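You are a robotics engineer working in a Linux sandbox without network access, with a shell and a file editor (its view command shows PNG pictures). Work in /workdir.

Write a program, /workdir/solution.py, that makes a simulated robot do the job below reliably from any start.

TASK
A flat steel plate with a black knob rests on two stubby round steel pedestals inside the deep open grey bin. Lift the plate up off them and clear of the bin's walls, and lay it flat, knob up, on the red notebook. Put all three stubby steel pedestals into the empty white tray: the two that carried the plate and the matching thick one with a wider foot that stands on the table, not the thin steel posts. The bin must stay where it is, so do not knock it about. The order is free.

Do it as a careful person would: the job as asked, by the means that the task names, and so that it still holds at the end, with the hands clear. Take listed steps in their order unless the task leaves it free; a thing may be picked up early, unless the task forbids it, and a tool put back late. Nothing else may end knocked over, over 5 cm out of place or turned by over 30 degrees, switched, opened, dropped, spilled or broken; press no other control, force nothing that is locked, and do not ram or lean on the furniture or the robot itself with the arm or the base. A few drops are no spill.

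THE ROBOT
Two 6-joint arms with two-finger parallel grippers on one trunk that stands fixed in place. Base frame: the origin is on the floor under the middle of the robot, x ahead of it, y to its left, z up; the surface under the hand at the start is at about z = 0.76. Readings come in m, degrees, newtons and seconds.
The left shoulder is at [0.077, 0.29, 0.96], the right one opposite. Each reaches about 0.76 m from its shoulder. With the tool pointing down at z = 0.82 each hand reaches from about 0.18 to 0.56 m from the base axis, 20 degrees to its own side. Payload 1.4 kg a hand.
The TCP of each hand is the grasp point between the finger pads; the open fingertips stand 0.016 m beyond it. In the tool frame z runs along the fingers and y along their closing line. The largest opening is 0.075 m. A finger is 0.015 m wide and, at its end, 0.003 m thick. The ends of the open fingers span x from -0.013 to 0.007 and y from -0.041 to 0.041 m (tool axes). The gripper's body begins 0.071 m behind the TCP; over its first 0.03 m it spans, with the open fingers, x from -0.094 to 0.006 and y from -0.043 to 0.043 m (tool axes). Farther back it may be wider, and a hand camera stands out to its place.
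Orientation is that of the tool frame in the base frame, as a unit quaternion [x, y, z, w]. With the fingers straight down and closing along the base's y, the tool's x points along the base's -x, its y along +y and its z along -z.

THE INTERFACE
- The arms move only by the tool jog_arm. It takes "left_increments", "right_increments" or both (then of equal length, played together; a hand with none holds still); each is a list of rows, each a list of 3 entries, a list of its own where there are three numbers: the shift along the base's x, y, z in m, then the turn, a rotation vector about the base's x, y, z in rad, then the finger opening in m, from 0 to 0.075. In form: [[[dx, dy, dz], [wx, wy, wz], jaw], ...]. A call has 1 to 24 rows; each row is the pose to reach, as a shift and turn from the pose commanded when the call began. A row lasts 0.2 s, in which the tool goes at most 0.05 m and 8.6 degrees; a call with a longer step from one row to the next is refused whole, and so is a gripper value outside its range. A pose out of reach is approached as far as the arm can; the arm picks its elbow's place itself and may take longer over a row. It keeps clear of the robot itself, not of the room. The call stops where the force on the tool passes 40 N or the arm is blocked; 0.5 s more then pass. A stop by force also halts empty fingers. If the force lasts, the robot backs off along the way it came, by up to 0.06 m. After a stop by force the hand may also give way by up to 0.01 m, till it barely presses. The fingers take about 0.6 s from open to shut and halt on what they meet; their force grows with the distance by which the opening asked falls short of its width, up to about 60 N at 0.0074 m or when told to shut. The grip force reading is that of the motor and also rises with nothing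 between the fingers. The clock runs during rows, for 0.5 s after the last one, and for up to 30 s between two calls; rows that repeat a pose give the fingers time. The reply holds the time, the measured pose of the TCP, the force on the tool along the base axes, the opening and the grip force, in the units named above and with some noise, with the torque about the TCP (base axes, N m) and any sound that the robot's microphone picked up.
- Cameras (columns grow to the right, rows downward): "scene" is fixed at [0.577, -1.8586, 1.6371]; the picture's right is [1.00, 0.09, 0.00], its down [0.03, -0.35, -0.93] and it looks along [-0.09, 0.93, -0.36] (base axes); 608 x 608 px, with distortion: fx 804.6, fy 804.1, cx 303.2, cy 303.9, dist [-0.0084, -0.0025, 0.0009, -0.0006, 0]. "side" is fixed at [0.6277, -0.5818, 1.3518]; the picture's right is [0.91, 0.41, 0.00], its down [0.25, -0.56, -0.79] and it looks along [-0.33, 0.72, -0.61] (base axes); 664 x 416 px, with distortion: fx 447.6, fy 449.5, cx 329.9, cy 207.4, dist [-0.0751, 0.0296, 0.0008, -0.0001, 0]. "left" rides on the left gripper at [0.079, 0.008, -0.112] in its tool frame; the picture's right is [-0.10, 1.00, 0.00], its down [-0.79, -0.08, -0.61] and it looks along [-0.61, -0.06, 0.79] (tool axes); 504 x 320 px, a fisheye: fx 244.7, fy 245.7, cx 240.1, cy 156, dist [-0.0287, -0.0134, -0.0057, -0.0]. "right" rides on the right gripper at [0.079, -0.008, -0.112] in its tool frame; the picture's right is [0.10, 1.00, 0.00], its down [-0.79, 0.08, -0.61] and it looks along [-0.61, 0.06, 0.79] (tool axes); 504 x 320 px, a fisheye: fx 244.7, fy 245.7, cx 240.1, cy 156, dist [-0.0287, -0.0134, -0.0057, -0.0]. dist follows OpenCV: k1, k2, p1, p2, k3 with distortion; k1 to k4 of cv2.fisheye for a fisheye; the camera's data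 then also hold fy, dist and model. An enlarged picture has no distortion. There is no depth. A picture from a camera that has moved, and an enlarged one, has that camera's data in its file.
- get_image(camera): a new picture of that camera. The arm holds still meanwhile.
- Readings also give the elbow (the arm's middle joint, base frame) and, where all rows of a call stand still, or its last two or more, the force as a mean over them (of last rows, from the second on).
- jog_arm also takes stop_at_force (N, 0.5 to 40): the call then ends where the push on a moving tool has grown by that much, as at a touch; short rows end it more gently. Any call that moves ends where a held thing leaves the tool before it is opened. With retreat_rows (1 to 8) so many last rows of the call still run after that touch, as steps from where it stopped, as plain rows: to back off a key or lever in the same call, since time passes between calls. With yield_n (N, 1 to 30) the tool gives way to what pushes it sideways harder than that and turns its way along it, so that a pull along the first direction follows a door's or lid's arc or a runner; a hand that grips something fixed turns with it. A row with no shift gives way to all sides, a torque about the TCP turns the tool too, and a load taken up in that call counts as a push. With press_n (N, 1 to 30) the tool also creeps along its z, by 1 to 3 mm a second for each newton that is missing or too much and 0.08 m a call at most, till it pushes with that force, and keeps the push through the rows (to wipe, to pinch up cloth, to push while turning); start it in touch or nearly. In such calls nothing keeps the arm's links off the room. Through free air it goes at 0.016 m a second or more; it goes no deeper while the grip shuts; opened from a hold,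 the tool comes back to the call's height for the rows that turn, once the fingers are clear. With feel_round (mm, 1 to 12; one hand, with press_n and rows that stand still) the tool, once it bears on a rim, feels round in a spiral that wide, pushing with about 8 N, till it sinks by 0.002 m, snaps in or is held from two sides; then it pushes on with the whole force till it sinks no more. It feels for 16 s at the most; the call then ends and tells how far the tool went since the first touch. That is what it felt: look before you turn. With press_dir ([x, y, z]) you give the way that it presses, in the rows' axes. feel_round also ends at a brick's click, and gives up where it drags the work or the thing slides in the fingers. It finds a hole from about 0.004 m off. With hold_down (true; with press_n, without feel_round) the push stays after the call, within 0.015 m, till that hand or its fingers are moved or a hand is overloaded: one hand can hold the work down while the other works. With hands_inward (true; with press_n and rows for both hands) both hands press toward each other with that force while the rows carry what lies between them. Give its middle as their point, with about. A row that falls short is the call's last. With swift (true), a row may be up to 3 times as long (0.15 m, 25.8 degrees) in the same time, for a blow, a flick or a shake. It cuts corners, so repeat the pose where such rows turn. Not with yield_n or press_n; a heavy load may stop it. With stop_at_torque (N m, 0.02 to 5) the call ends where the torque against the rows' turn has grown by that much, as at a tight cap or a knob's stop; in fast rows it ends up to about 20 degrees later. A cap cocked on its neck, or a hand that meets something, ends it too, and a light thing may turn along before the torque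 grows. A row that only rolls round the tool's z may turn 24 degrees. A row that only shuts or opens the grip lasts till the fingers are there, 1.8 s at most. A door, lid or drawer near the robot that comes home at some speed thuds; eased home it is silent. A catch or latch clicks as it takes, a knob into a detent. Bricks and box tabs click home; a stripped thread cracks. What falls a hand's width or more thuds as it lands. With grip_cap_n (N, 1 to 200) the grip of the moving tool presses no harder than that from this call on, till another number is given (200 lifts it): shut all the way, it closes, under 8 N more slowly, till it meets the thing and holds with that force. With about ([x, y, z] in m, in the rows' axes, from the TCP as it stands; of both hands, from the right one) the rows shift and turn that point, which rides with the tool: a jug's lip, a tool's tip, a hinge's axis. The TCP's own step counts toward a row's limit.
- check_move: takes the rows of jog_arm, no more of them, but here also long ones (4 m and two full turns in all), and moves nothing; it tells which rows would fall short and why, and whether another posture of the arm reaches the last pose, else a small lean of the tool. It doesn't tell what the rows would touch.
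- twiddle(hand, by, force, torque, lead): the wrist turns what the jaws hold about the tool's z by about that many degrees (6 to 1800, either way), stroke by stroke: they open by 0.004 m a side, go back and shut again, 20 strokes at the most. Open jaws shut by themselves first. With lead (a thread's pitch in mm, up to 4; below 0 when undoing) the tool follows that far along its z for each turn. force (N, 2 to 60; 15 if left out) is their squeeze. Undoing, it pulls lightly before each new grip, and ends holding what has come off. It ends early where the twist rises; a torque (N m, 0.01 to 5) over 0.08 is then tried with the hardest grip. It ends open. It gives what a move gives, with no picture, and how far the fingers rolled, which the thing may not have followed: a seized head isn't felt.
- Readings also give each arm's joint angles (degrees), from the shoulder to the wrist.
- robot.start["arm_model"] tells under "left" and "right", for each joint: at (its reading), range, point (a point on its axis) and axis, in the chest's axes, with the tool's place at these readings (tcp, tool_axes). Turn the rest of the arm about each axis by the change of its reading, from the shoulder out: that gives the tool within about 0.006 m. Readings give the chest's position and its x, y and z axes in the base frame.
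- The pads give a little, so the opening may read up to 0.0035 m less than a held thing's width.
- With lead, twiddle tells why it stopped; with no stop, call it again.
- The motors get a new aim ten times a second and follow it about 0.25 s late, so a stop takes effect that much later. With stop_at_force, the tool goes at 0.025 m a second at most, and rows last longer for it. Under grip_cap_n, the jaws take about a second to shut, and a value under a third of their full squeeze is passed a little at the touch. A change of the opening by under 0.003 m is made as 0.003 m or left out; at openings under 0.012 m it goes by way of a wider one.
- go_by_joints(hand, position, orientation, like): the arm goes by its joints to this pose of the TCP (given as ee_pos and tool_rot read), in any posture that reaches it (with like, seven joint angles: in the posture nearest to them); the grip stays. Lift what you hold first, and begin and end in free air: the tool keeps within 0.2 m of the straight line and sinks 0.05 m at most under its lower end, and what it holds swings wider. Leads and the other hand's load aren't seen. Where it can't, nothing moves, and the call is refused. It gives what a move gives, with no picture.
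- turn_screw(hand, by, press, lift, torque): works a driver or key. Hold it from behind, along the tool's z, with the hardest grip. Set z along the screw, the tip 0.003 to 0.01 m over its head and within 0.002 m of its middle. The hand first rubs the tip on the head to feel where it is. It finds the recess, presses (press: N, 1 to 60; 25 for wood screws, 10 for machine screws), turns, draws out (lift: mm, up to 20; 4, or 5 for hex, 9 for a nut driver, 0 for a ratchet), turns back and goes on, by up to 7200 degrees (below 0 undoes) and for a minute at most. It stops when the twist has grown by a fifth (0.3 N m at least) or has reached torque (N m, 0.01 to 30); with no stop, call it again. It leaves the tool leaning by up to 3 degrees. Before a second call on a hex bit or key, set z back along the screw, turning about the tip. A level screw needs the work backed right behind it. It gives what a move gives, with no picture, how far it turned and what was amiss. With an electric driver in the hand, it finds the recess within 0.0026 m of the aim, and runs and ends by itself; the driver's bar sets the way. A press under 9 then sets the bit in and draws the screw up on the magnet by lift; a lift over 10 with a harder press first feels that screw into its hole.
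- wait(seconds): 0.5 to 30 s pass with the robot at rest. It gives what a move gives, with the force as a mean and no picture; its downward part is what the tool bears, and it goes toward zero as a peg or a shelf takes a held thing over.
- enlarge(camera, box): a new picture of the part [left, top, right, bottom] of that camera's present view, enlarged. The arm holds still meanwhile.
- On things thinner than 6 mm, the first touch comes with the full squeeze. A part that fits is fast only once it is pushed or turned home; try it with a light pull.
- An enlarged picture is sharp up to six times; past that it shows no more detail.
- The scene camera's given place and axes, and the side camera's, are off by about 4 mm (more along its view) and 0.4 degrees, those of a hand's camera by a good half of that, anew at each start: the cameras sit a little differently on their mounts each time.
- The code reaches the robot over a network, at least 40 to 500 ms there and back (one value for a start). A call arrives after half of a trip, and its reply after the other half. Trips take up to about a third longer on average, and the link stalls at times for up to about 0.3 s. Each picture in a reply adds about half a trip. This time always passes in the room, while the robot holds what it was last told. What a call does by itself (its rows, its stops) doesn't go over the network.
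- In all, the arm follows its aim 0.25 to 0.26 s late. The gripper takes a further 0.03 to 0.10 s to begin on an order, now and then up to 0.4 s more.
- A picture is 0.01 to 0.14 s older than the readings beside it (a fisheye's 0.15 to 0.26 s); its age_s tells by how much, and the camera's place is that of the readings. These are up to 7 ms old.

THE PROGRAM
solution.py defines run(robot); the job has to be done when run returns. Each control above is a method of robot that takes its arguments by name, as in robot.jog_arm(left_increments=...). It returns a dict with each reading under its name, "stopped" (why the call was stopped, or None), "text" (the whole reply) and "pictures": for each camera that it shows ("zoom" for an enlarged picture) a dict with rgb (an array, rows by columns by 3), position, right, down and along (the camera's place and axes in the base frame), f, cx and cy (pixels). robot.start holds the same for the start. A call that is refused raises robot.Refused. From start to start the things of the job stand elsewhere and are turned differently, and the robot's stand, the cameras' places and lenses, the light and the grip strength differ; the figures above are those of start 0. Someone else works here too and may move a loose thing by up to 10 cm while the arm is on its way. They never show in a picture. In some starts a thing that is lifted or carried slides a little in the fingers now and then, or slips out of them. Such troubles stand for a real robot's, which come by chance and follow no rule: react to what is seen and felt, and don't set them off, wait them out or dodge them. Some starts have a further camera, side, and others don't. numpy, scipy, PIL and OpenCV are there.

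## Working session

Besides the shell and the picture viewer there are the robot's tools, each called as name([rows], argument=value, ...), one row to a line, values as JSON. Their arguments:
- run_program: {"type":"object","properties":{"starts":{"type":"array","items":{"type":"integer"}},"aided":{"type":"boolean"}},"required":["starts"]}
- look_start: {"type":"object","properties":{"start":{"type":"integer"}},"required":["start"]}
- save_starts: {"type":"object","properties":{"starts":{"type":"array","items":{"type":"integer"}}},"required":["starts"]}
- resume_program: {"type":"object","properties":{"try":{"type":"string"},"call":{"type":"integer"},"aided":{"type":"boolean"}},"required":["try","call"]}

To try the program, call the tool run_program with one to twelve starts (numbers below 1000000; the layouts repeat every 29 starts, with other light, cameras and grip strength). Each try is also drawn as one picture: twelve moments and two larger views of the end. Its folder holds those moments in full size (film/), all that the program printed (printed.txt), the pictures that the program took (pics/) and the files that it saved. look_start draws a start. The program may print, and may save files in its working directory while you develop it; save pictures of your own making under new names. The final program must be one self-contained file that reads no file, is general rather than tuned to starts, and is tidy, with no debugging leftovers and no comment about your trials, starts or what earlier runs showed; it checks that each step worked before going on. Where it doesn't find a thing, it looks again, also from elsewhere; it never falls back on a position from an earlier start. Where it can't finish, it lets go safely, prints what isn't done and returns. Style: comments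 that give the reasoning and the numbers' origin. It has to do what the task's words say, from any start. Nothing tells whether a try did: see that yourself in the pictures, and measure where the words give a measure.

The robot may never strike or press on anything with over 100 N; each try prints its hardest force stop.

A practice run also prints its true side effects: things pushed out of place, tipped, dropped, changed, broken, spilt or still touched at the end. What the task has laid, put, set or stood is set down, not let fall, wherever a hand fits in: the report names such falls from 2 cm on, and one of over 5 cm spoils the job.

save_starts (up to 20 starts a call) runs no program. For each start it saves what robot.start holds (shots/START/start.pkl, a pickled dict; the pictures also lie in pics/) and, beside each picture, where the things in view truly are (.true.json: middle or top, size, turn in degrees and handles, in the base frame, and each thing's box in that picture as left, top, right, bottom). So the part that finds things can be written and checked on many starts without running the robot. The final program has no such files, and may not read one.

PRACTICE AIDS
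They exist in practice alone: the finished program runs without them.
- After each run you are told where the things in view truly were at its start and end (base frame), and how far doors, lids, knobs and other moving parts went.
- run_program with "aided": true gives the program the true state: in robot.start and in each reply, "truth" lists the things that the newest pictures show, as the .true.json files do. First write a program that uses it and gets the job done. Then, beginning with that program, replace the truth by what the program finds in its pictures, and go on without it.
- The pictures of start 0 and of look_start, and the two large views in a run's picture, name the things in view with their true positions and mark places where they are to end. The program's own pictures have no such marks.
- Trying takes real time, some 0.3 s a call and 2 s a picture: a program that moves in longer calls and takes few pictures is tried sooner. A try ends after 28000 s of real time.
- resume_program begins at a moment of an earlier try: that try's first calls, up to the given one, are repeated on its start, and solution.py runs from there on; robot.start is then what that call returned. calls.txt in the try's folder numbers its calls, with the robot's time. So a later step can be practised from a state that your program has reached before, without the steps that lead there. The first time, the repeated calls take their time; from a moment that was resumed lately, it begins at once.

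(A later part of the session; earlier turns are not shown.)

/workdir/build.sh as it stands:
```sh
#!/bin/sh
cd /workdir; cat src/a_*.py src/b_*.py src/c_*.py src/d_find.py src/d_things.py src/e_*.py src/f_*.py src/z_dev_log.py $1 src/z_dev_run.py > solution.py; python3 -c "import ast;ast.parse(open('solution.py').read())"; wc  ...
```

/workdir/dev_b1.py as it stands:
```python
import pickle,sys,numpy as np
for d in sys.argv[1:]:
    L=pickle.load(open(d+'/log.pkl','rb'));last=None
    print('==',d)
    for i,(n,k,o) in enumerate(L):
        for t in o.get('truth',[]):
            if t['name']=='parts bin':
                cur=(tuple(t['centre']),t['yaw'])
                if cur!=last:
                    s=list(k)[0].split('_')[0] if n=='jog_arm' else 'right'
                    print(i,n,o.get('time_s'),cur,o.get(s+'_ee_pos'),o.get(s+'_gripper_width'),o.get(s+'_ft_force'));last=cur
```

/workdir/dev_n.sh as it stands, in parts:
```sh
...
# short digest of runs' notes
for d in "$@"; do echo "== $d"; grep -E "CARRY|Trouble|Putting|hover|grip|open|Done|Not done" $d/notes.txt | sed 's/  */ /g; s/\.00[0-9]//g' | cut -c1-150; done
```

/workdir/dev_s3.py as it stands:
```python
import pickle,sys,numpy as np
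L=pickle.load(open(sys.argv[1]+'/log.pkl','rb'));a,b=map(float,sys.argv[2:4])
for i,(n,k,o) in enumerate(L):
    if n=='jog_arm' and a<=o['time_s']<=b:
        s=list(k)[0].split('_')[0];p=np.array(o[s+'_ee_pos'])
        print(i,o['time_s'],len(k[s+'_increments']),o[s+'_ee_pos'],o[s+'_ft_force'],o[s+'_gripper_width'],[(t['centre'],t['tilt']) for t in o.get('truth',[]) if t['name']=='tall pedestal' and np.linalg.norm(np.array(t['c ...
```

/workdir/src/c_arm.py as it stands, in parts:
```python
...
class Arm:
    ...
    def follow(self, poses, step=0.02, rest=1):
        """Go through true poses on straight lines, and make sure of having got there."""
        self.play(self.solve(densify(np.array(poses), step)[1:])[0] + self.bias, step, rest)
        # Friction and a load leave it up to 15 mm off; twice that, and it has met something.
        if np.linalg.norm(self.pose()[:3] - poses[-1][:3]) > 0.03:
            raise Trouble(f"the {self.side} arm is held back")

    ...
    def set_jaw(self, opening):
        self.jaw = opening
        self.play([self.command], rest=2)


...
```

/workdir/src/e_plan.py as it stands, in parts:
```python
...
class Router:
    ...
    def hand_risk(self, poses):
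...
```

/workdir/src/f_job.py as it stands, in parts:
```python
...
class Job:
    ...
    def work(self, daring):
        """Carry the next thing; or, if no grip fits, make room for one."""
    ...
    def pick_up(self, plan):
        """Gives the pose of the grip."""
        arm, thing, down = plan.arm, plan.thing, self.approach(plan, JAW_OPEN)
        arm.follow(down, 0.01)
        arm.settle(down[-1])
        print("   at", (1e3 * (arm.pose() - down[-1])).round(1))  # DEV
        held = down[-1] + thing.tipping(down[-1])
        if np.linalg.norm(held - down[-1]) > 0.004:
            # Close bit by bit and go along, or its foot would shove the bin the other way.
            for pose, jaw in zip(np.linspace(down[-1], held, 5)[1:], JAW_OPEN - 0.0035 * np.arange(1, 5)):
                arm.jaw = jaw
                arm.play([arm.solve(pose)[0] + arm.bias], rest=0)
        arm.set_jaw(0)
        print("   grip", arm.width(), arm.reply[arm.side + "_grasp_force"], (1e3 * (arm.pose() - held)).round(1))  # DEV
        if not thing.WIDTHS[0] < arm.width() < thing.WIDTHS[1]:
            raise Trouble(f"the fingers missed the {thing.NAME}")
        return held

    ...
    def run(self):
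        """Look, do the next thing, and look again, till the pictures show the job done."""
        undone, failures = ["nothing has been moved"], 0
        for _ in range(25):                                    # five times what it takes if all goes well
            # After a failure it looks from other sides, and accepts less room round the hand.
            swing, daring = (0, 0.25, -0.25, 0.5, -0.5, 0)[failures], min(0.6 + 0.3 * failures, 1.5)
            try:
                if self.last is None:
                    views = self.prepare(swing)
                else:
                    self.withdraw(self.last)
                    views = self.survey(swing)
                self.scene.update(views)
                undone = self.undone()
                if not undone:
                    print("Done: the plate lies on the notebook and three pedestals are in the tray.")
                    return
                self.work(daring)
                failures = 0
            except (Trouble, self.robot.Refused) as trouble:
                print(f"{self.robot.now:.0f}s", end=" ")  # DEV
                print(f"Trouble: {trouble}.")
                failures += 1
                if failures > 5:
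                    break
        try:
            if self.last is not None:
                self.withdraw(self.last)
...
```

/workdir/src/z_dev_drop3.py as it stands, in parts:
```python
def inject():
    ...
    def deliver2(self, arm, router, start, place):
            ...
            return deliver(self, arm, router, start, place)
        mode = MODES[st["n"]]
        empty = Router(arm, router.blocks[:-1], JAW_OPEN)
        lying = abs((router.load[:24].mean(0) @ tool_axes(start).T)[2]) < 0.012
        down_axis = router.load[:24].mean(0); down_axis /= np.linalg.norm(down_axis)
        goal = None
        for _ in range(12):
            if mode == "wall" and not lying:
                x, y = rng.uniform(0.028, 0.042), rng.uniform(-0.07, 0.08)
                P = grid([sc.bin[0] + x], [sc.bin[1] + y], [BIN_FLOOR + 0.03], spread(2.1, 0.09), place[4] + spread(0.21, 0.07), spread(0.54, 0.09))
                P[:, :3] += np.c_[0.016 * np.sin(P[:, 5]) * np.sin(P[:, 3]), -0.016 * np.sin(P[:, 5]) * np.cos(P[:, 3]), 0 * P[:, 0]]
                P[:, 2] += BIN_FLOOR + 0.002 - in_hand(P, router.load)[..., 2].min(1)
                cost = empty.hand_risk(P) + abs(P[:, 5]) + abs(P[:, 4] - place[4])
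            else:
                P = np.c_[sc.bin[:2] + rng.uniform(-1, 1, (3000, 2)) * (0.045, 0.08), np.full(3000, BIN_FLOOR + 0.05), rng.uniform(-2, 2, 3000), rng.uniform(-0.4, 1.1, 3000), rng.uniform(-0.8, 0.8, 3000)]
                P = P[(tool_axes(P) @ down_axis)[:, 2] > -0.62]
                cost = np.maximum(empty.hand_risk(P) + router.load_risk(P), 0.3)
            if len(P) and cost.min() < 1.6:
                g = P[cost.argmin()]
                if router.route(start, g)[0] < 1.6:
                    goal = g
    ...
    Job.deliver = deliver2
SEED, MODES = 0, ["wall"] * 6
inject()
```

```bash
cd /workdir && export OMP_NUM_THREADS=1 OPENBLAS_NUM_THREADS=1; python3 dev_b1.py runs/019_start7 runs/019_start19 runs/019_start4; for s in 19 4 7; do echo == $s; grep -E "CARRY|Trouble|Putting|INJECTED|grip|^   at|press|drawn|Done|Not done" runs/019_start$s/notes.txt | sed 's/  */ /g; s/\.00[0-9] / /g' | cut -c1-150; done
```

```text
== runs/019_start7
0 start 0.0 ((0.5, -0.15, 0.822), 0.0) [0.351, -0.1792, 0.9597] 0.0749 [0.7, -0.4, 0.3]
== runs/019_start19
0 start 0.0 ((0.55, -0.15, 0.822), 0.0) [0.2601, -0.4687, 0.9959] 0.075 [-0.5, 0.1, -0.2]
1071 jog_arm 2373.5 ((0.549, -0.15, 0.822), 0.0) [0.5788, -0.0722, 0.8086] 0.0307 [4.4, 1.0, -0.6]
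1072 jog_arm 2375.1 ((0.547, -0.151, 0.822), 0.0) [0.5766, -0.0735, 0.8139] 0.0264 [-0.5, -1.6, 1.1]
1073 jog_arm 2376.6 ((0.544, -0.151, 0.822), 1.0) [0.5706, -0.0759, 0.8156] 0.026 [5.5, 1.3, -5.8]
1074 jog_arm 2378.3 ((0.543, -0.151, 0.822), 1.0) [0.5746, -0.0776, 0.8527] 0.026 [8.6, 1.5, -4.4]
1082 jog_arm 2394.0 ((0.552, -0.153, 0.822), -2.0) [0.4899, -0.0615, 0.9798] 0.075 [-9.4, -6.5, -4.3]
1114 jog_arm 2474.0 ((0.552, -0.152, 0.822), -2.0) [0.5924, -0.0862, 0.8063] 0.0409 [-1.9, -1.2, 3.1]
1115 jog_arm 2475.1 ((0.553, -0.151, 0.822), -2.0) [0.5945, -0.0872, 0.8057] 0.0409 [-4.9, -1.8, 3.0]
1122 jog_arm 2484.2 ((0.552, -0.151, 0.822), -2.0) [0.5844, -0.0862, 0.8238] 0.0295 [3.6, 0.5, -3.9]
== runs/019_start4
0 start 0.0 ((0.5, -0.15, 0.822), 0.0) [0.3358, -0.2071, 0.9594] 0.0749 [-0.1, -0.5, -0.1]
381 jog_arm 640.9 ((0.502, -0.15, 0.822), -1.0) [0.531, -0.1174, 0.8378] 0.0 [1.3, -0.9, 1.3]
== 19
44s CARRY right Plate [ 0.537 -0.142 0.824 90 40 0. ] [ 0.549 0.063 0.8 5. 40 0. ] 0.04
 at [-0.5 -0.2 -0.2 2. -3.8 -1.7]
 grip 0.0229 58.0 [-0.6 -0.1 -1.4 2.4 -2.4 -0.4]
161s CARRY left Plate [ 0.549 0.064 0.8 -10 24 0. ] [ 0.512 0.331 0.795 -50 24 0. ] 0.05
 at [ 0.2 -0.3 -0.2 4.1 -1.7 -2.5]
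 grip 0.0226 57.6 [ 0.1 -0.8 -0.1 2.2 -1.7 -2.1]
266s CARRY right Pedestal [ 0.537 -0.136 0.792 85 32 0. ] [ 0.548 0.063 0.793 20 36 0. ] 0.06
 at [ 0.6 -0.3 0.1 0.5 3.1 -6.6]
 grip 0.0239 58.3 [ 0.1 -0.4 -1.3 1.5 4.4 -2.4]
INJECTED wall [ 0.027 -0.013 0.797 1.278 0.628 -0.18 ]
370s CARRY right Pedestal [ 0.537 -0.187 0.792 75 32 0. ] [ 0.549 0.063 0.793 20 36 0. ] 0.11
 at [-0. 0.5 0.3 3.5 4. 3.2]
 grip 0.0236 58.0 [-0.1 0.3 -0.5 3.2 5.5 2. ]
INJECTED wall [ 0.031 0.065 0.798 1.37 0.838 -0.18 ]
489s CARRY right Pedestal [ 0.564 -0.153 0.794 80 36 -10.314] [ 0.548 0.062 0.792 20 36 0. ] 0.07
 at [-2.5 -0.4 -5.1 -2.6 -3.4 6.6]
 grip 0.0242 56.8 [ 1.9 -1.4 -6.7 -3.8 1. -4.9]
566s Trouble: the right arm stopped in row 1 (right hand): the force on the tool passed its limit at 40 N (the readings are from after the stop); the 
623s CARRY left Pedestal [ 0.406 0.023 0.788 -40 28 0. ] [ 0.549 0.063 0.792 -10 28 0. ] 0.02
 at [ 1.1 -0.5 -1.1 -0.1 3.3 -0.2]
 grip 0.0239 58.1 [ 1.2 -0.5 -1.1 2.5 3.1 -0.8]
742s CARRY DRAG right [ 0.555 -0.084 0.78 0. 1.399 -0.89 ] [ 0.548 -0.092 0.804 -90.248 -16.044 0. ] [-0.017 -0.036] 0.04
 press [ 0.4 2.4 4.3 4.1 -12.5 1. ] [5.7, 0.1, 1.9]
 drawn [ -9.7 -26.6 0. 4.1 -29. 6.8] [5.4, 2.1, 0.6]
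859s CARRY DRAG right [ 0.553 -0.088 0.779 0. 1.397 -0.874] [ 0.546 -0.096 0.802 -90.248 -8.022 0. ] [-0.017 -0.036] 0.04
 press [ 4.2 2.4 5.5 2.7 -11.3 12.2] [6.2, 1.3, 3.6]
 drawn [ -0.3 -24.8 -0.1 6.1 -39. 32.6] [7.0, 1.9, 2.1]
972s CARRY right FallenPedestal [ 0.537 -0.112 0.783 75 24 0. ] [ 0.504 0.062 0.784 10 28 0. ] 0.55
 at [-0.2 -0.3 -0.2 1.2 2.7 2.7]
 grip 0.0236 57.9 [-0. -0.6 -0.2 -0.6 4.5 1.8]
INJECTED wall [ 0.033 -0.036 0.814 1.779 -0.08 -0.222]
1092s CARRY right FallenPedestal [ 0.562 -0.189 0.783 100 4. -15.471] [ 0.425 0.025 0.779 85 4. 0. ] 0.12
 at [ 0.3 0.2 0.7 4.3 -3.1 -0.8]
 grip 0.0242 58.2 [ 1.9 1. 1.9 3.4 2.5 -4.2]
INJECTED wall [-0 0.013 0.814 0.133 0.387 0.004]
1215s CARRY DRAG right [ 0.561 -0.124 0.781 0. 0.158 -1.626] [ 0.55 -0.121 0.807 90.248 32.088 5.157] [-0.038 -0.012] 0.46
 press [-1.3 -0.5 1.4 4.2 1.4 13.1] [6.2, 1.0, 4.1]
 drawn [-26.6 -10.4 -6.3 4.4 14.8 -9.4] [12.3, 1.6, -0.2]
1321s CARRY DRAG right [ 0.557 -0.124 0.781 0. 0.016 -1.642] [ 0.545 -0.119 0.807 90.248 32.088 5.157] [-0.037 -0.015] 0.43
 press [ 0.8 2.7 1.5 7.7 16.4 -4.1] [4.5, 1.5, 3.5]
 drawn [-29.9 -8.7 -9.3 10.3 19.9 -5.2] [7.2, 2.2, 1.3]
1425s Trouble: there is no safe way to go on.
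1498s CARRY right FallenPedestal [ 0.52 -0.141 0.783 0. 12 0. ] [ 0.425 0.05 0.779 25 12 0. ] 0.48
 at [ 0.1 -0.7 -0.6 1. 0.6 -2.5]
 grip 0.0236 58.2 [ 0.3 -0.8 -0.5 1. 0.6 -2.5]
INJECTED wall [-0.027 -0.058 0.814 -0.153 0.313 -0.355]
1614s CARRY right FallenPedestal [ 0.515 -0.154 0.785 15 12 -10.314] [ 0.425 0.05 0.779 25 12 0. ] 0.3
 at [-0.7 0. -1.4 6.7 -5. 1.6]
 grip 0.0239 57.5 [-0.3 0.4 -1.6 4.3 -3.5 -2.6]
1753s CARRY left FallenPedestal [ 0.429 0.053 0.78 25 16 0. ] [ 0.505 0.073 0.783 -5. 16 0. ] 0.18
 at [ 0.3 0.1 -0.9 0.2 -1.7 -1.3]
 grip 0.0236 57.4 [-0.1 0.1 -1. 0.4 -1.2 0.7]
1878s Trouble: there is no safe way to go on.
1945s Trouble: there is no safe way to go on.
2012s Trouble: there is no safe way to go on.
2076s CARRY DRAG right [ 0.59 -0.055 0.764 0. 0. 0. ] [ 0.59 -0.049 0.815 -90.248 -16.044 30.942] [-0.022 -0.034] 0.24
 press [ 4.7 2.1 1.9 -8. -11. 18.6] [-5.3, -2.2, 2.5]
 drawn [ -7.5 -21.2 2.2 -19. -44.5 39.5] [4.4, 2.1, 0.6]
2184s Trouble: there is no safe way to go on.
2253s Trouble: there is no safe way to go on.
2323s CARRY right Pedestal [ 0.578 -0.061 0.797 95 48 -36.099] [ 0.593 0.072 0.792 15 48 0. ] 0.93
 at [ 1.6 1.8 1.6 9.5 -0.9 -15.7]
2375s Trouble: the right arm stopped in row 1 (right hand): the held thing left the tool; the commanded pose is now the measured one.
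2435s CARRY right Pedestal [ 0.583 -0.077 0.796 90 44 -36.099] [ 0.593 0.073 0.792 15 44 0. ] 1.36
 at [ 1.7 1.5 2.7 1.1 4.4 -13.3]
2483s Trouble: the right arm stopped in row 1 (right hand): the held thing left the tool; the commanded pose is now the measured one.
2539s CARRY right Pedestal [ 0.578 -0.077 0.795 85 44 -20.628] [ 0.593 0.072 0.792 15 44 0. ] 0.43
 at [ 0.8 0.2 -0.4 3.1 -0.9 -4.4]
 grip 0.0236 58.0 [ 2.4 -0.5 -7.3 1.6 8.8 -7.3]
Not done, as last seen: 1 of the pedestals are not in the tray.
== 4
38s CARRY right Plate [ 0.487 -0.167 0.824 95 32 0. ] [ 0.517 0.032 0.8 5. 32 0. ] 0.03
 at [ 0.7 0.6 -2.4 0.4 2.1 -1.6]
 grip 0.0228 52.9 [ 0.1 0.6 -2.6 3.5 3.5 -1. ]
146s CARRY left Plate [ 0.517 0.034 0.801 0. 20 0. ] [ 0.495 0.257 0.795 -45 20 0. ] 0.05
 at [ 0.2 0.2 -0.8 2.8 -2.6 0.9]
 grip 0.023 53.4 [ 0.1 0.1 -1. 0.6 -2.7 -0.7]
230s CARRY right Pedestal [ 0.487 -0.162 0.793 90 28 0. ] [ 0.517 0.034 0.793 15 32 0. ] 0.03
 at [-0.5 -0.3 -0.1 2.4 -0.9 -5.3]
 grip 0.024 52.8 [-1. 0.1 -1. 3.5 0.5 -1.1]
INJECTED wall [ 0.029 0.018 0.797 1.461 0.489 -0.27 ]
322s CARRY right Pedestal [ 0.516 -0.146 0.794 85 24 -10.314] [ 0.517 0.034 0.793 15 28 0. ] 0.12
 at [ 0.3 0.3 -0.4 4.2 -0.5 -2.2]
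355s Trouble: the right arm stopped in row 1 (right hand): the held thing left the tool; the commanded pose is now the measured one.
402s CARRY right Pedestal [ 0.507 -0.147 0.794 85 24 -10.314] [ 0.516 0.033 0.793 15 28 0. ] 0.03
 at [-1.3 -1. -1.9 -2.8 -2.2 4.4]
 grip 0.0238 52.9 [-2.6 -2.1 -3.8 1.6 -4.8 16.5]
INJECTED wall [ 0.03 -0 0.797 1.461 0.489 -0.27 ]
495s CARRY right Pedestal [ 0.516 -0.162 0.795 85 20 -15.471] [ 0.473 0.028 0.793 5. 24 0. ] 0.04
 at [ 0.1 -0.2 -0.4 -1.6 -2.9 -1.8]
 grip 0.0238 53.0 [ 1.6 -2.1 -7.2 -3.9 -1.4 2.9]
INJECTED wall [ 0.025 -0.03 0.798 1.096 0.559 -0.27 ]
587s CARRY right Pedestal [ 0.487 -0.212 0.793 75 32 0. ] [ 0.517 0.034 0.792 15 32 0. ] 0.14
 at [ 0.3 -0.8 -2. -0.7 -0.1 -0.1]
 grip 0.0238 53.2 [-0.8 -0.1 -2.6 0. -0.5 2.5]
641s Trouble: the right arm stopped in row 4 (right hand): the held thing left the tool; the commanded pose is now the measured one.
687s CARRY right Pedestal [ 0.523 -0.184 0.794 80 32 -15.471] [ 0.516 0.033 0.792 15 32 0. ] 0.09
 at [ 0.4 0.9 -0.1 1.1 1.3 -0.5]
 grip 0.0238 53.4 [ 2. -0.9 -4.6 1.3 2.5 1. ]
INJECTED wall [ 0.03 -0.01 0.797 1.37 0.559 -0.27 ]
794s CARRY right Pedestal [ 0.519 -0.174 0.795 80 28 -15.471] [ 0.517 0.033 0.793 15 32 0. ] 0.05
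 at [-1.2 0.8 -1.3 1.8 -1.7 -0.9]
 grip 0.0238 53.2 [ 1.5 -0.2 -5.9 3.6 -1.1 0.4]
INJECTED wall [ 0.031 0.075 0.798 1.643 0.769 -0.36 ]
912s CARRY left Pedestal [ 0.357 -0.067 0.789 -90 12 5.157] [ 0.516 0.044 0.793 -15 16 0. ] 0.03
 at [-0.9 1.4 -1.8 -1.7 -1.9 -5.2]
 grip 0.0238 52.9 [ 3. 0.8 -3.2 0.2 -0.2 -1.1]
1040s CARRY right Pedestal [ 0.525 -0.128 0.795 90 28 -20.628] [ 0.473 0.029 0.792 10 28 0. ] 0.24
 at [ 0.6 0.1 0.6 -0.1 -2. -3.1]
 grip 0.0238 53.8 [ 5.8 1.3 -4.4 9.5 2.9 -14.7]
1157s CARRY right Pedestal [ 0.521 -0.08 0.794 -90 0. 15.471] [ 0.375 0. 0.788 80 0. 0. ] 0.43
 at [-0.4 0.2 -0.4 0.3 -2.4 2.8]
 grip 0.0238 52.4 [ 1.7 -0.4 -8.7 -9. 2.2 -2.7]
1287s CARRY left Pedestal [ 0.378 0 0.789 -50 32 0. ] [ 0.561 0.038 0.792 -5. 32 0. ] 0.1
 at [-0.5 0.6 -1.5 -5.4 -6.2 2. ]
 grip 0.024 53.2 [-0.3 0.7 -1.5 -2.8 -6.4 1.3]
Done: the plate lies on the notebook and three pedestals are in the tray.
== 7
41s CARRY right Plate [ 0.487 -0.142 0.824 90 28 0. ] [ 0.499 0.063 0.8 5. 28 0. ] 0.03
 at [-0.4 0.1 0.8 2.7 2.2 -0.6]
 grip 0.0229 56.6 [-0.9 0.5 -0.4 -2.1 1.9 3.6]
81s Trouble: the right arm stopped in row 4 (right hand): the held thing left the tool; the commanded pose is now the measured one.
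130s CARRY right Plate [ 0.484 -0.143 0.825 95 28 0. ] [ 0.498 0.063 0.8 5. 28 0. ] 0.03
 at [-1.5 0.9 -3.9 -0.2 -0.6 8.1]
 grip 0.0229 57.2 [-1.1 0.5 -3.9 -0.2 -0.5 8.1]
240s CARRY left Plate [ 0.497 0.06 0.801 -10 20 0. ] [ 0.432 0.296 0.795 55 20 0. ] 0.05
 at [-1.2 1.1 -4.3 1.9 -5.6 4.4]
 grip 0.0229 57.1 [-0.9 0.8 -4.3 1. 1. 1.1]
343s CARRY right Pedestal [ 0.487 -0.137 0.792 90 24 0. ] [ 0.498 0.063 0.793 20 28 0. ] 0.03
 at [-4.1 -2.2 -5.1 -4.8 -7. 17.7]
 grip 0.0242 57.1 [-2.9 -1. -4.5 -0.5 -8.4 9.6]
INJECTED wall [ 0.026 -0 0.797 1.461 0.489 -0.18 ]
444s CARRY right Pedestal [ 0.511 -0.145 0.794 85 24 -10.314] [ 0.498 0.063 0.792 20 24 0. ] 0.09
470s Trouble: the pedestal is no longer there.
518s CARRY right Pedestal [ 0.478 -0.075 0.793 90 44 0. ] [ 0.498 0.063 0.793 5. 40 0. ] 0.17
 at [-0.1 -0.2 0.9 -2.6 -0.4 -3.5]
 grip 0.0239 57.0 [ 0.4 0.1 1. -0.5 1. -5.8]
INJECTED wall [ 0.03 0.069 0.798 1.643 0.768 -0.36 ]
620s CARRY right Pedestal [ 0.487 -0.187 0.792 90 24 0. ] [ 0.498 0.064 0.793 20 28 0. ] 0.03
 at [-0.7 0.1 -1.3 1.7 -0.6 -0.3]
 grip 0.0242 56.9 [-1.1 0.3 -1.1 1.1 -2.5 4.1]
INJECTED wall [ 0.032 -0.028 0.797 1.461 0.489 -0.27 ]
733s CARRY right Pedestal [ 0.521 -0.16 0.795 80 32 -15.471] [ 0.498 0.063 0.793 20 28 0. ] 0.08
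 at [-2.4 -0.5 -1.8 4.2 -5.4 6.5]
 grip 0.0242 57.2 [ 1.1 -0.9 -6.5 5.2 -2.6 6.3]
INJECTED wall [ 0.035 -0.019 0.797 1.461 0.489 -0.27 ]
853s CARRY right Pedestal [ 0.521 -0.157 0.795 80 32 -15.471] [ 0.498 0.063 0.793 20 28 0. ] 0.09
 at [ 0.3 -0.2 -0.6 2.4 -1.3 0.7]
 grip 0.0237 56.7 [ 3. -1.3 -6.1 2.5 -1.7 0.7]
INJECTED wall [ 0.032 0 0.797 1.461 0.489 -0.27 ]
971s CARRY right Pedestal [ 0.52 -0.131 0.795 85 20 -15.471] [ 0.499 0.063 0.793 20 24 0. ] 0.09
 at [-0.9 -0.3 -1.7 0.3 -5.2 2.7]
 grip 0.0237 57.5 [ 3.6 -1.2 -7.1 -0. -5.3 -0.1]
INJECTED wall [ 0.027 0.024 0.797 1.552 0.419 -0.27 ]
1083s CARRY right Pedestal [ 0.512 -0.113 0.795 85 24 -10.314] [ 0.499 0.063 0.792 20 24 0. ] 0.09
 at [ 0.2 -0.1 0.3 -2.2 2.9 -5.6]
 grip 0.0237 56.7 [ 1. -1.1 -6.3 -0.7 0.8 1.1]
1210s CARRY left Pedestal [ 0.385 0.029 0.789 20 12 -5.157] [ 0.455 0.063 0.792 0. 12 0. ] 0.06
 at [ 0.1 0.2 0.6 0.2 1.1 -1.1]
 grip 0.0242 56.8 [ 0.6 -2.2 -1.8 0.7 -2.5 1.6]
1321s CARRY right Pedestal [ 0.517 -0.07 0.794 -90 0. 15.471] [ 0.35 0. 0.788 65 0. 0. ] 0.07
 at [-1.2 -1.1 -2.8 -0.6 3.3 -3.8]
 grip 0.0237 56.8 [ 3. -1.8 -3.8 6.2 -0.4 3.2]
1385s Trouble: the right arm stopped in row 3 (right hand): the held thing left the tool; the commanded pose is now the measured one.
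1431s CARRY right FallenPedestal [ 0.471 -0.077 0.784 0. 12 5.157] [ 0.375 0.075 0.78 70 12 0. ] 0.66
 at [ 0.4 -0.1 0. -4.2 -1.8 -1.5]
 grip 0.0237 57.2 [ 0.5 -0.2 -0.1 -4. -1.8 0.6]
1558s CARRY right FallenPedestal [ 0.379 0.08 0.779 70 40 0. ] [ 0.543 0.064 0.784 0. 36 0. ] 0.4
 at [-0.6 -1.3 -1.9 2.4 -4.7 2.6]
 grip 0.0237 57.3 [-0.4 -1.5 -1.9 2.4 -4.7 2.7]
Done: the plate lies on the notebook and three pedestals are in the tray.
```

```bash
cd /workdir && export OMP_NUM_THREADS=1 OPENBLAS_NUM_THREADS=1; python3 dev_s3.py runs/019_start19 535 580 | cut -c1-200; awk '/^489s/,/^566s/' runs/019_start19/notes.txt | cut -c1-150; python3 dev_s3.py runs/019_start4 348 360 | cut -c1-200
```

```text
263 536.0 1 [0.5723, -0.1662, 0.7917] [2.5, 0.0, 0.8] 0.0409 [([0.58, -0.167, 0.783], 0)] [[0.55, -0.15]]
264 537.1 1 [0.5718, -0.1664, 0.7916] [-4.0, -0.8, -0.9] 0.0409 [([0.58, -0.167, 0.783], 0)] [[0.55, -0.15]]
265 538.7 1 [0.573, -0.1664, 0.7923] [2.2, 0.0, -0.3] 0.0369 [([0.578, -0.166, 0.783], 0)] [[0.55, -0.15]]
266 540.3 1 [0.573, -0.1661, 0.7924] [5.8, 1.0, -1.1] 0.0341 [([0.577, -0.166, 0.783], 0)] [[0.55, -0.15]]
267 541.5 1 [0.5725, -0.1661, 0.7924] [4.7, -0.4, -1.1] 0.0301 [([0.577, -0.166, 0.784], 5)] [[0.55, -0.15]]
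268 543.1 1 [0.5706, -0.1664, 0.7937] [5.5, -0.1, -1.4] 0.0254 [([0.573, -0.165, 0.785], 9)] [[0.55, -0.15]]
269 544.9 3 [0.5705, -0.1664, 0.7937] [3.6, -0.2, -0.6] 0.0242 [([0.573, -0.165, 0.785], 10)] [[0.55, -0.15]]
270 547.3 2 [0.5579, -0.169, 0.7973] [-1.0, -0.1, -6.3] 0.0242 [([0.559, -0.167, 0.788], 7)] [[0.55, -0.15]]
271 549.0 4 [0.5678, -0.1667, 0.8375] [1.1, -0.4, -4.0] 0.0242 [([0.57, -0.166, 0.828], 9)] [[0.55, -0.15]]
272 550.5 3 [0.569, -0.165, 0.8586] [0.2, -0.4, -4.1] 0.0242 [([0.571, -0.164, 0.849], 10)] [[0.55, -0.15]]
273 551.7 1 [0.5682, -0.1651, 0.8715] [-0.7, 0.2, -3.7] 0.0242 [([0.57, -0.164, 0.862], 10)] [[0.55, -0.15]]
274 553.5 4 [0.5748, -0.1106, 0.8834] [5.5, 0.4, -1.5] 0.0242 [([0.586, -0.081, 0.783], 0), ([0.578, -0.111, 0.873], 12)] [[0.55, -0.15]]
275 554.8 2 [0.5781, -0.1097, 0.8778] [2.1, 0.2, 0.3] 0.0242 [([0.586, -0.081, 0.783], 0), ([0.581, -0.11, 0.868], 13)] [[0.55, -0.15]]
276 556.5 4 [0.5741, -0.1081, 0.8455] [1.3, -0.3, 1.8] 0.0242 [([0.586, -0.081, 0.783], 0), ([0.578, -0.109, 0.837], 13)] [[0.55, -0.15]]
277 558.1 3 [0.5773, -0.0988, 0.8298] [2.8, -0.4, 2.5] 0.0242 [([0.593, -0.078, 0.783], 0), ([0.582, -0.1, 0.82], 13)] [[0.55, -0.15]]
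278 559.7 3 [0.5856, -0.0939, 0.8272] [-3.2, -1.2, 6.9] 0.0242 [([0.603, -0.07, 0.783], 0), ([0.59, -0.093, 0.819], 18)] [[0.55, -0.15]]
279 561.0 2 [0.5863, -0.0945, 0.8258] [-4.1, -1.7, 8.7] 0.0242 [([0.603, -0.069, 0.783], 0), ([0.591, -0.092, 0.819], 19)] [[0.55, -0.15]]
280 562.4 2 [0.585, -0.0927, 0.8249] [-3.5, -1.6, 11.1] 0.0242 [([0.603, -0.069, 0.783], 0), ([0.591, -0.092, 0.819], 19)] [[0.55, -0.15]]
281 563.7 2 [0.5848, -0.0932, 0.8234] [-4.5, -2.1, 13.6] 0.0242 [([0.603, -0.069, 0.783], 0), ([0.591, -0.092, 0.819], 19)] [[0.55, -0.15]]
282 564.9 1 [0.5844, -0.0951, 0.8221] [-2.5, -0.9, 17.3] 0.0242 [([0.603, -0.069, 0.783], 0), ([0.591, -0.092, 0.819], 19)] [[0.55, -0.15]]
283 566.2 3 [0.5711, -0.1038, 0.7926] [2.4, -1.4, -0.2] 0.0412 [([0.603, -0.069, 0.783], 0), ([0.569, -0.119, 0.778], 96)] [[0.55, -0.15]]
284 567.8 2 [0.5632, -0.106, 0.7962] [0.1, 0.3, -2.2] 0.0412 [([0.603, -0.069, 0.783], 0), ([0.558, -0.114, 0.778], 96)] [[0.55, -0.15]]
285 569.4 4 [0.5674, -0.0995, 0.8277] [0.0, -0.1, -2.8] 0.0412 [([0.603, -0.069, 0.783], 0), ([0.558, -0.113, 0.778], 96)] [[0.55, -0.15]]
286 571.0 3 [0.569, -0.0965, 0.8512] [0.1, 0.1, -1.4] 0.0412 [([0.603, -0.069, 0.783], 0), ([0.558, -0.113, 0.778], 96)] [[0.55, -0.15]]
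287 572.2 2 [0.5695, -0.0949, 0.8735] [-0.3, -0.7, -2.3] 0.0412 [([0.603, -0.069, 0.783], 0), ([0.558, -0.113, 0.778], 96)] [[0.55, -0.15]]
288 573.6 2 [0.5697, -0.096, 0.8924] [-5.8, -1.4, -2.8] 0.0412 [([0.603, -0.069, 0.783], 0), ([0.558, -0.113, 0.778], 96)] [[0.55, -0.15]]
289 575.0 2 [0.5709, -0.0947, 0.9119] [3.4, 0.6, -1.7] 0.0412 [([0.603, -0.069, 0.783], 0), ([0.558, -0.113, 0.778], 96)] [[0.55, -0.15]]
290 576.4 2 [0.5692, -0.0953, 0.9311] [-1.2, -0.2, -2.5] 0.0412 [([0.603, -0.069, 0.783], 0), ([0.558, -0.113, 0.778], 96)] [[0.55, -0.15]]
291 577.7 2 [0.5703, -0.0959, 0.954] [-1.4, -0.7, -3.4] 0.0412 [([0.603, -0.069, 0.783], 0), ([0.558, -0.113, 0.778], 96)] [[0.55, -0.15]]
292 579.0 2 [0.5707, -0.0969, 0.9747] [4.0, 1.8, -1.7] 0.0412 [([0.603, -0.069, 0.783], 0), ([0.558, -0.113, 0.778], 96)] [[0.55, -0.15]]
489s CARRY right Pedestal [  0.564  -0.153   0.794  80.006  36.003 -10.314] [ 0.548  0.062  0.792 20.001 36.003  0.   ] 0.07
   hover 6 0.52 [-1.  1.]
   at [-2.5 -0.4 -5.1 -2.6 -3.4  6.6]
   grip 0.0242 56.8 [ 1.9 -1.4 -6.7 -3.8  1.  -4.9]
      creep [-10.9  -3.9 -22.7  -3.9 -17.5  46.4] 0.0242
      creep [-1.1 -1.4 -2.9 -2.7 -7.5  4.8] 0.0242
      creep [-0.1  0.3 -1.8 -0.6 -4.2 -1.7] 0.0242
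      creep [-0.9  0.3  1.1 -0.8 -1.4 -1.4] 0.0242
      creep [  4.5  -0.3  16.8   2.8  14.4 -19.5] 0.0242
      creep [ 0.7  1.   4.5  2.2  2.3 -9.8] 0.0242
      creep [ 4.6  2.7  8.1  2.6 26.1 -8.5] 0.0242
      creep [ 13.3   7.7  25.3  -2.3  52.8 -53.1] 0.0242
566s Trouble: the right arm stopped in row 1 (right hand): the force on the tool passed its limit at 40 N (the readings are from after the stop); the 
207 348.7 5 [0.5288, -0.1376, 0.7968] [-1.2, -0.4, 1.3] 0.041 [([0.5, -0.2, 0.783], 0), ([0.531, -0.134, 0.783], 0)] [[0.5, -0.15]]
208 349.6 1 [0.5285, -0.1366, 0.7961] [-0.2, -1.0, 2.3] 0.041 [([0.5, -0.2, 0.783], 0), ([0.531, -0.134, 0.783], 0)] [[0.5, -0.15]]
209 350.5 1 [0.5281, -0.1366, 0.796] [0.3, -0.1, 0.4] 0.037 [([0.5, -0.2, 0.783], 0), ([0.531, -0.134, 0.783], 0)] [[0.5, -0.15]]
210 351.8 1 [0.5273, -0.1371, 0.795] [4.1, 1.1, 0.2] 0.0341 [([0.5, -0.2, 0.783], 0), ([0.531, -0.134, 0.783], 0)] [[0.5, -0.15]]
211 353.2 1 [0.5273, -0.1368, 0.7936] [4.6, 0.8, 0.3] 0.03 [([0.5, -0.2, 0.783], 0), ([0.529, -0.134, 0.783], 0)] [[0.5, -0.15]]
212 354.7 1 [0.5259, -0.1374, 0.7953] [0.2, -0.5, -0.1] 0.0264 [([0.5, -0.2, 0.783], 0), ([0.528, -0.134, 0.784], 5)] [[0.5, -0.15]]
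213 356.5 2 [0.5197, -0.1399, 0.8026] [0.8, 0.8, -3.4] 0.0281 [([0.5, -0.2, 0.783], 0), ([0.521, -0.135, 0.783], 0)] [[0.5, -0.15]]
214 357.9 4 [0.5202, -0.1383, 0.8361] [0.2, -0.2, -2.3] 0.0281 [([0.5, -0.2, 0.783], 0), ([0.523, -0.135, 0.783], 0)] [[0.5, -0.15]]
215 359.0 2 [0.5201, -0.1361, 0.8559] [4.2, -0.3, -3.0] 0.0281 [([0.5, -0.2, 0.783], 0), ([0.523, -0.135, 0.783], 0)] [[0.5, -0.15]]
```

```bash
cd /workdir && python3 - <<'E'
p='src/f_job.py';s=open(p).read()
a=s.index('        if np.linalg.norm(held - down[-1]) > 0.004:');b=s.index('        arm.set_jaw(0)\n        print("   grip"')
s=s[:a]+'''        if (held != down[-1]).any():                           # else its foot would shove the bin
            arm.follow([down[-1], held], 0.004)
'''+s[b:]
old=s[s.index('        undone, failures = ["nothing has been moved"], 0'):s.index('            # After a failure it looks')]
new='''        undone, failures = ["nothing has been moved"], 0
        for rounds_left in range(30, -1, -1):                  # six times what it takes if all goes well
'''
s=s.replace(old,new)
old='''                self.work(daring)
                failures = 0
'''
new='''                if rounds_left:
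                    self.work(daring)
                failures = 0
'''
assert old in s; s=s.replace(old,new)
open(p,'w').write(s)
s=open('src/z_dev_drop3.py').read()
s=s.replace('rng.uniform(0.028, 0.042), rng.uniform(-0.07, 0.08)','rng.uniform(0.04, 0.05), rng.uniform(-0.07, 0.06)').replace('["wall"] * 6','["wall"] * 4')
s=s.replace('cost = empty.hand_risk(P) + abs(P[:, 5])','cost = empty.hand_risk(P) + 9 * any(np.linalg.norm(p.frame[:2] - sc.bin[:2] - (x, y)) < 0.06 and np.linalg.norm(p.frame[:2] - start[:2]) > 0.03 for p in sc.pedestals) + abs(P[:, 5])')
open('src/z_dev_drop3.py','w').write(s)
E
./build.sh src/z_dev_drop3.py
```

```text
1579 solution.py
```

run_program(starts=[7,19,11], aided=true)

```text
start 7: the program ran to its end; ended at 2713 s after 1341 calls; force stops 0; side effects: none; picture: runs/020_start7/film.png
truly, at the start (base frame, m): bath lid middle [0.5, -0.155, 0.816], turned -90.0 degrees; notebook middle [0.441, 0.283, 0.766], turned -27.0 degrees; drying tray top [0.51, 0.05, 0.761], turned 0.0 degrees; tall pedestal middle [0.398, 0.014, 0.779], turned -6.0 degrees; parts bin middle [0.5, -0.15, 0.822], turned 0.0 degrees; drying tray middle [0.51, 0.05, 0.769], turned 0.0 degrees; long optical post middle [0.66, -0.17, 0.803], turned -90.0 degrees; short optical post middle [0.66, -0.21, 0.791], turned -90.0 degrees; post rack middle [0.66, -0.23, 0.773], turned -90.0 degrees; thumbscrew middle [0.658, -0.063, 0.775], turned -90.0 degrees; upper mirror knob middle [0.667, -0.382, 0.862], turned to 0.0 degrees (shut 0.0, open 120.0); thumbscrew middle [0.682, -0.086, 0.775], turned -90.0 degrees; screw tray middle [0.67, -0.05, 0.771], turned -90.0 degrees; thumbscrew middle [0.658, -0.017, 0.775], turned -90.0 degrees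; lid middle [0.685, 0.235, 0.943], turned -90.0 degrees; lower mirror knob middle [0.691, -0.358, 0.828], turned to 0.0 degrees (shut 0.0, open 120.0)
truly, at the end (base frame, m): bath lid middle [0.45, 0.282, 0.787], turned -120.0 degrees; notebook middle [0.441, 0.283, 0.766], turned -27.0 degrees; tall pedestal middle [0.516, 0.053, 0.783], turned -159.0 degrees; drying tray top [0.51, 0.05, 0.761], turned 0.0 degrees; tall pedestal middle [0.472, 0.049, 0.783], turned -19.0 degrees; upper mirror knob middle [0.667, -0.382, 0.862], turned to 0.0 degrees (shut 0.0, open 120.0); cured mirror middle [0.633, -0.55, 0.768], turned -98.0 degrees; parts bin middle [0.501, -0.15, 0.822], turned 0.0 degrees
truly, parts that move: upper mirror knob turns from 0 (shut) to 120 (open) degrees: 0 at the start, 0 to 0 on the way, 0 at the end; lower mirror knob turns from 0 (shut) to 120 (open) degrees: 0 at the start, 0 to 0 on the way, 0 at the end
INJECTED wall [ 0.038  0.02   0.797  1.461  0.489 -0.27 ]
INJECTED wall [ 0.04   0.056  0.798 -1.552  0.139  0.36 ]
738s Trouble: the right arm stopped in row 1 (right hand): the held thing left the tool; the commanded pose is now the measured one.
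INJECTED wall [ 0.009  0.073  0.814 -1.499  0.104  0.06 ]
2102s Trouble: the right arm stopped in row 3 (right hand): the held thing left the tool; the commanded pose is now the measured one.
Done: the plate lies on the notebook and three pedestals are in the tray.

start 19: the program ran to its end; ended at 1257 s after 661 calls; force stops 0; side effects: none; picture: runs/020_start19/film.png
truly, at the start (base frame, m): bath lid middle [0.55, -0.155, 0.816], turned -90.0 degrees; notebook middle [0.521, 0.315, 0.766], turned 56.0 degrees; drying tray top [0.56, 0.05, 0.761], turned 0.0 degrees; tall pedestal middle [0.418, 0.01, 0.779], turned -160.0 degrees; drying tray middle [0.56, 0.05, 0.769], turned 0.0 degrees; lid middle [0.735, 0.235, 0.943], turned -90.0 degrees; deionised water bottle middle [0.735, 0.235, 0.854], turned -90.0 degrees; parts bin middle [0.55, -0.15, 0.822], turned 0.0 degrees; lid middle [0.72, 0.06, 0.81], turned -90.0 degrees; lab beaker middle [0.735, 0.14, 0.807], turned -90.0 degrees; crystal jar middle [0.72, 0.06, 0.786], turned -90.0 degrees; thumbscrew middle [0.708, -0.017, 0.775], turned -90.0 degrees
truly, at the end (base frame, m): bath lid middle [0.527, 0.317, 0.787], turned 145.0 degrees; notebook middle [0.521, 0.315, 0.766], turned 56.0 degrees; tall pedestal middle [0.522, 0.043, 0.783], turned -75.0 degrees; drying tray top [0.56, 0.05, 0.761], turned 0.0 degrees; tall pedestal middle [0.562, 0.062, 0.783], turned -174.0 degrees; tall pedestal middle [0.607, 0.057, 0.783], turned -120.0 degrees
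truly, parts that move: upper mirror knob turns from 0 (shut) to 120 (open) degrees: 0 at the start, 0 to 0 on the way, 0 at the end; lower mirror knob turns from 0 (shut) to 120 (open) degrees: 0 at the start, 0 to 0 on the way, 0 at the end
INJECTED wall [ 0.042  0.004  0.798  1.37   0.418 -0.45 ]
402s Trouble: the fingers missed the pedestal.
Putting it back, as the right arm is held back
INJECTED wall [ 0.04  -0.004  0.798  1.461  0.209 -0.45 ]
938s Trouble: there is no safe way to go on.
INJECTED wall [ 0.04  -0.017  0.798  1.552  0.07  -0.36 ]
Done: the plate lies on the notebook and three pedestals are in the tray.

start 11: the program ran to its end; ended at 1042 s after 636 calls; force stops 0; side effects: none; picture: runs/020_start11/film.png
truly, at the start (base frame, m): bath lid middle [0.5, -0.205, 0.816], turned -90.0 degrees; notebook middle [0.504, 0.279, 0.766], turned -128.0 degrees; drying tray top [0.51, 0.0, 0.761], turned 0.0 degrees; tall pedestal middle [0.384, -0.035, 0.779], turned 87.0 degrees; drying tray middle [0.51, 0.0, 0.769], turned 0.0 degrees; parts bin middle [0.5, -0.2, 0.822], turned 0.0 degrees; lid middle [0.685, 0.185, 0.943], turned -90.0 degrees; lid middle [0.67, 0.01, 0.81], turned -90.0 degrees; deionised water bottle middle [0.685, 0.185, 0.854], turned -90.0 degrees; lab beaker middle [0.685, 0.09, 0.807], turned -90.0 degrees; crystal jar middle [0.67, 0.01, 0.786], turned -90.0 degrees; thumbscrew middle [0.658, -0.067, 0.775], turned -90.0 degrees; thumbscrew middle [0.658, -0.113, 0.775], turned -90.0 degrees; screw tray middle [0.67, -0.1, 0.771], turned -90.0 degrees; upper mirror knob middle [0.667, -0.432, 0.862], turned to 0.0 degrees (shut 0.0, open 120.0); thumbscrew middle [0.682, -0.09, 0.775],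 turned -90.0 degrees
truly, at the end (base frame, m): bath lid middle [0.506, 0.276, 0.787], turned 145.0 degrees; notebook middle [0.504, 0.279, 0.766], turned -128.0 degrees; tall pedestal middle [0.557, 0.004, 0.783], turned -165.0 degrees; drying tray top [0.511, 0.0, 0.761], turned 0.0 degrees; tall pedestal middle [0.47, -0.009, 0.783], turned -5.0 degrees; tall pedestal middle [0.514, 0.004, 0.783], turned 67.0 degrees; parts bin middle [0.501, -0.2, 0.822], turned 0.0 degrees; upper mirror knob middle [0.667, -0.432, 0.862], turned to 0.0 degrees (shut 0.0, open 120.0)
truly, parts that move: upper mirror knob turns from 0 (shut) to 120 (open) degrees: 0 at the start, 0 to 0 on the way, 0 at the end; lower mirror knob turns from 0 (shut) to 120 (open) degrees: 0 at the start, 0 to 0 on the way, 0 at the end
INJECTED wall [ 0.039  0.036  0.798  1.643  0.419 -0.45 ]
INJECTED wall [ 0.041 -0.038  0.798  1.37   0.419 -0.54 ]
512s Trouble: the pedestal is no longer there.
585s Trouble: the pedestal is no longer there.
INJECTED wall [ 0.038  0.061  0.797  1.278  0.908 -0.18 ]
INJECTED wall [ 0.036  0.037  0.798 -1.643  0.     0.36 ]
Done: the plate lies on the notebook and three pedestals are in the tray.
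```

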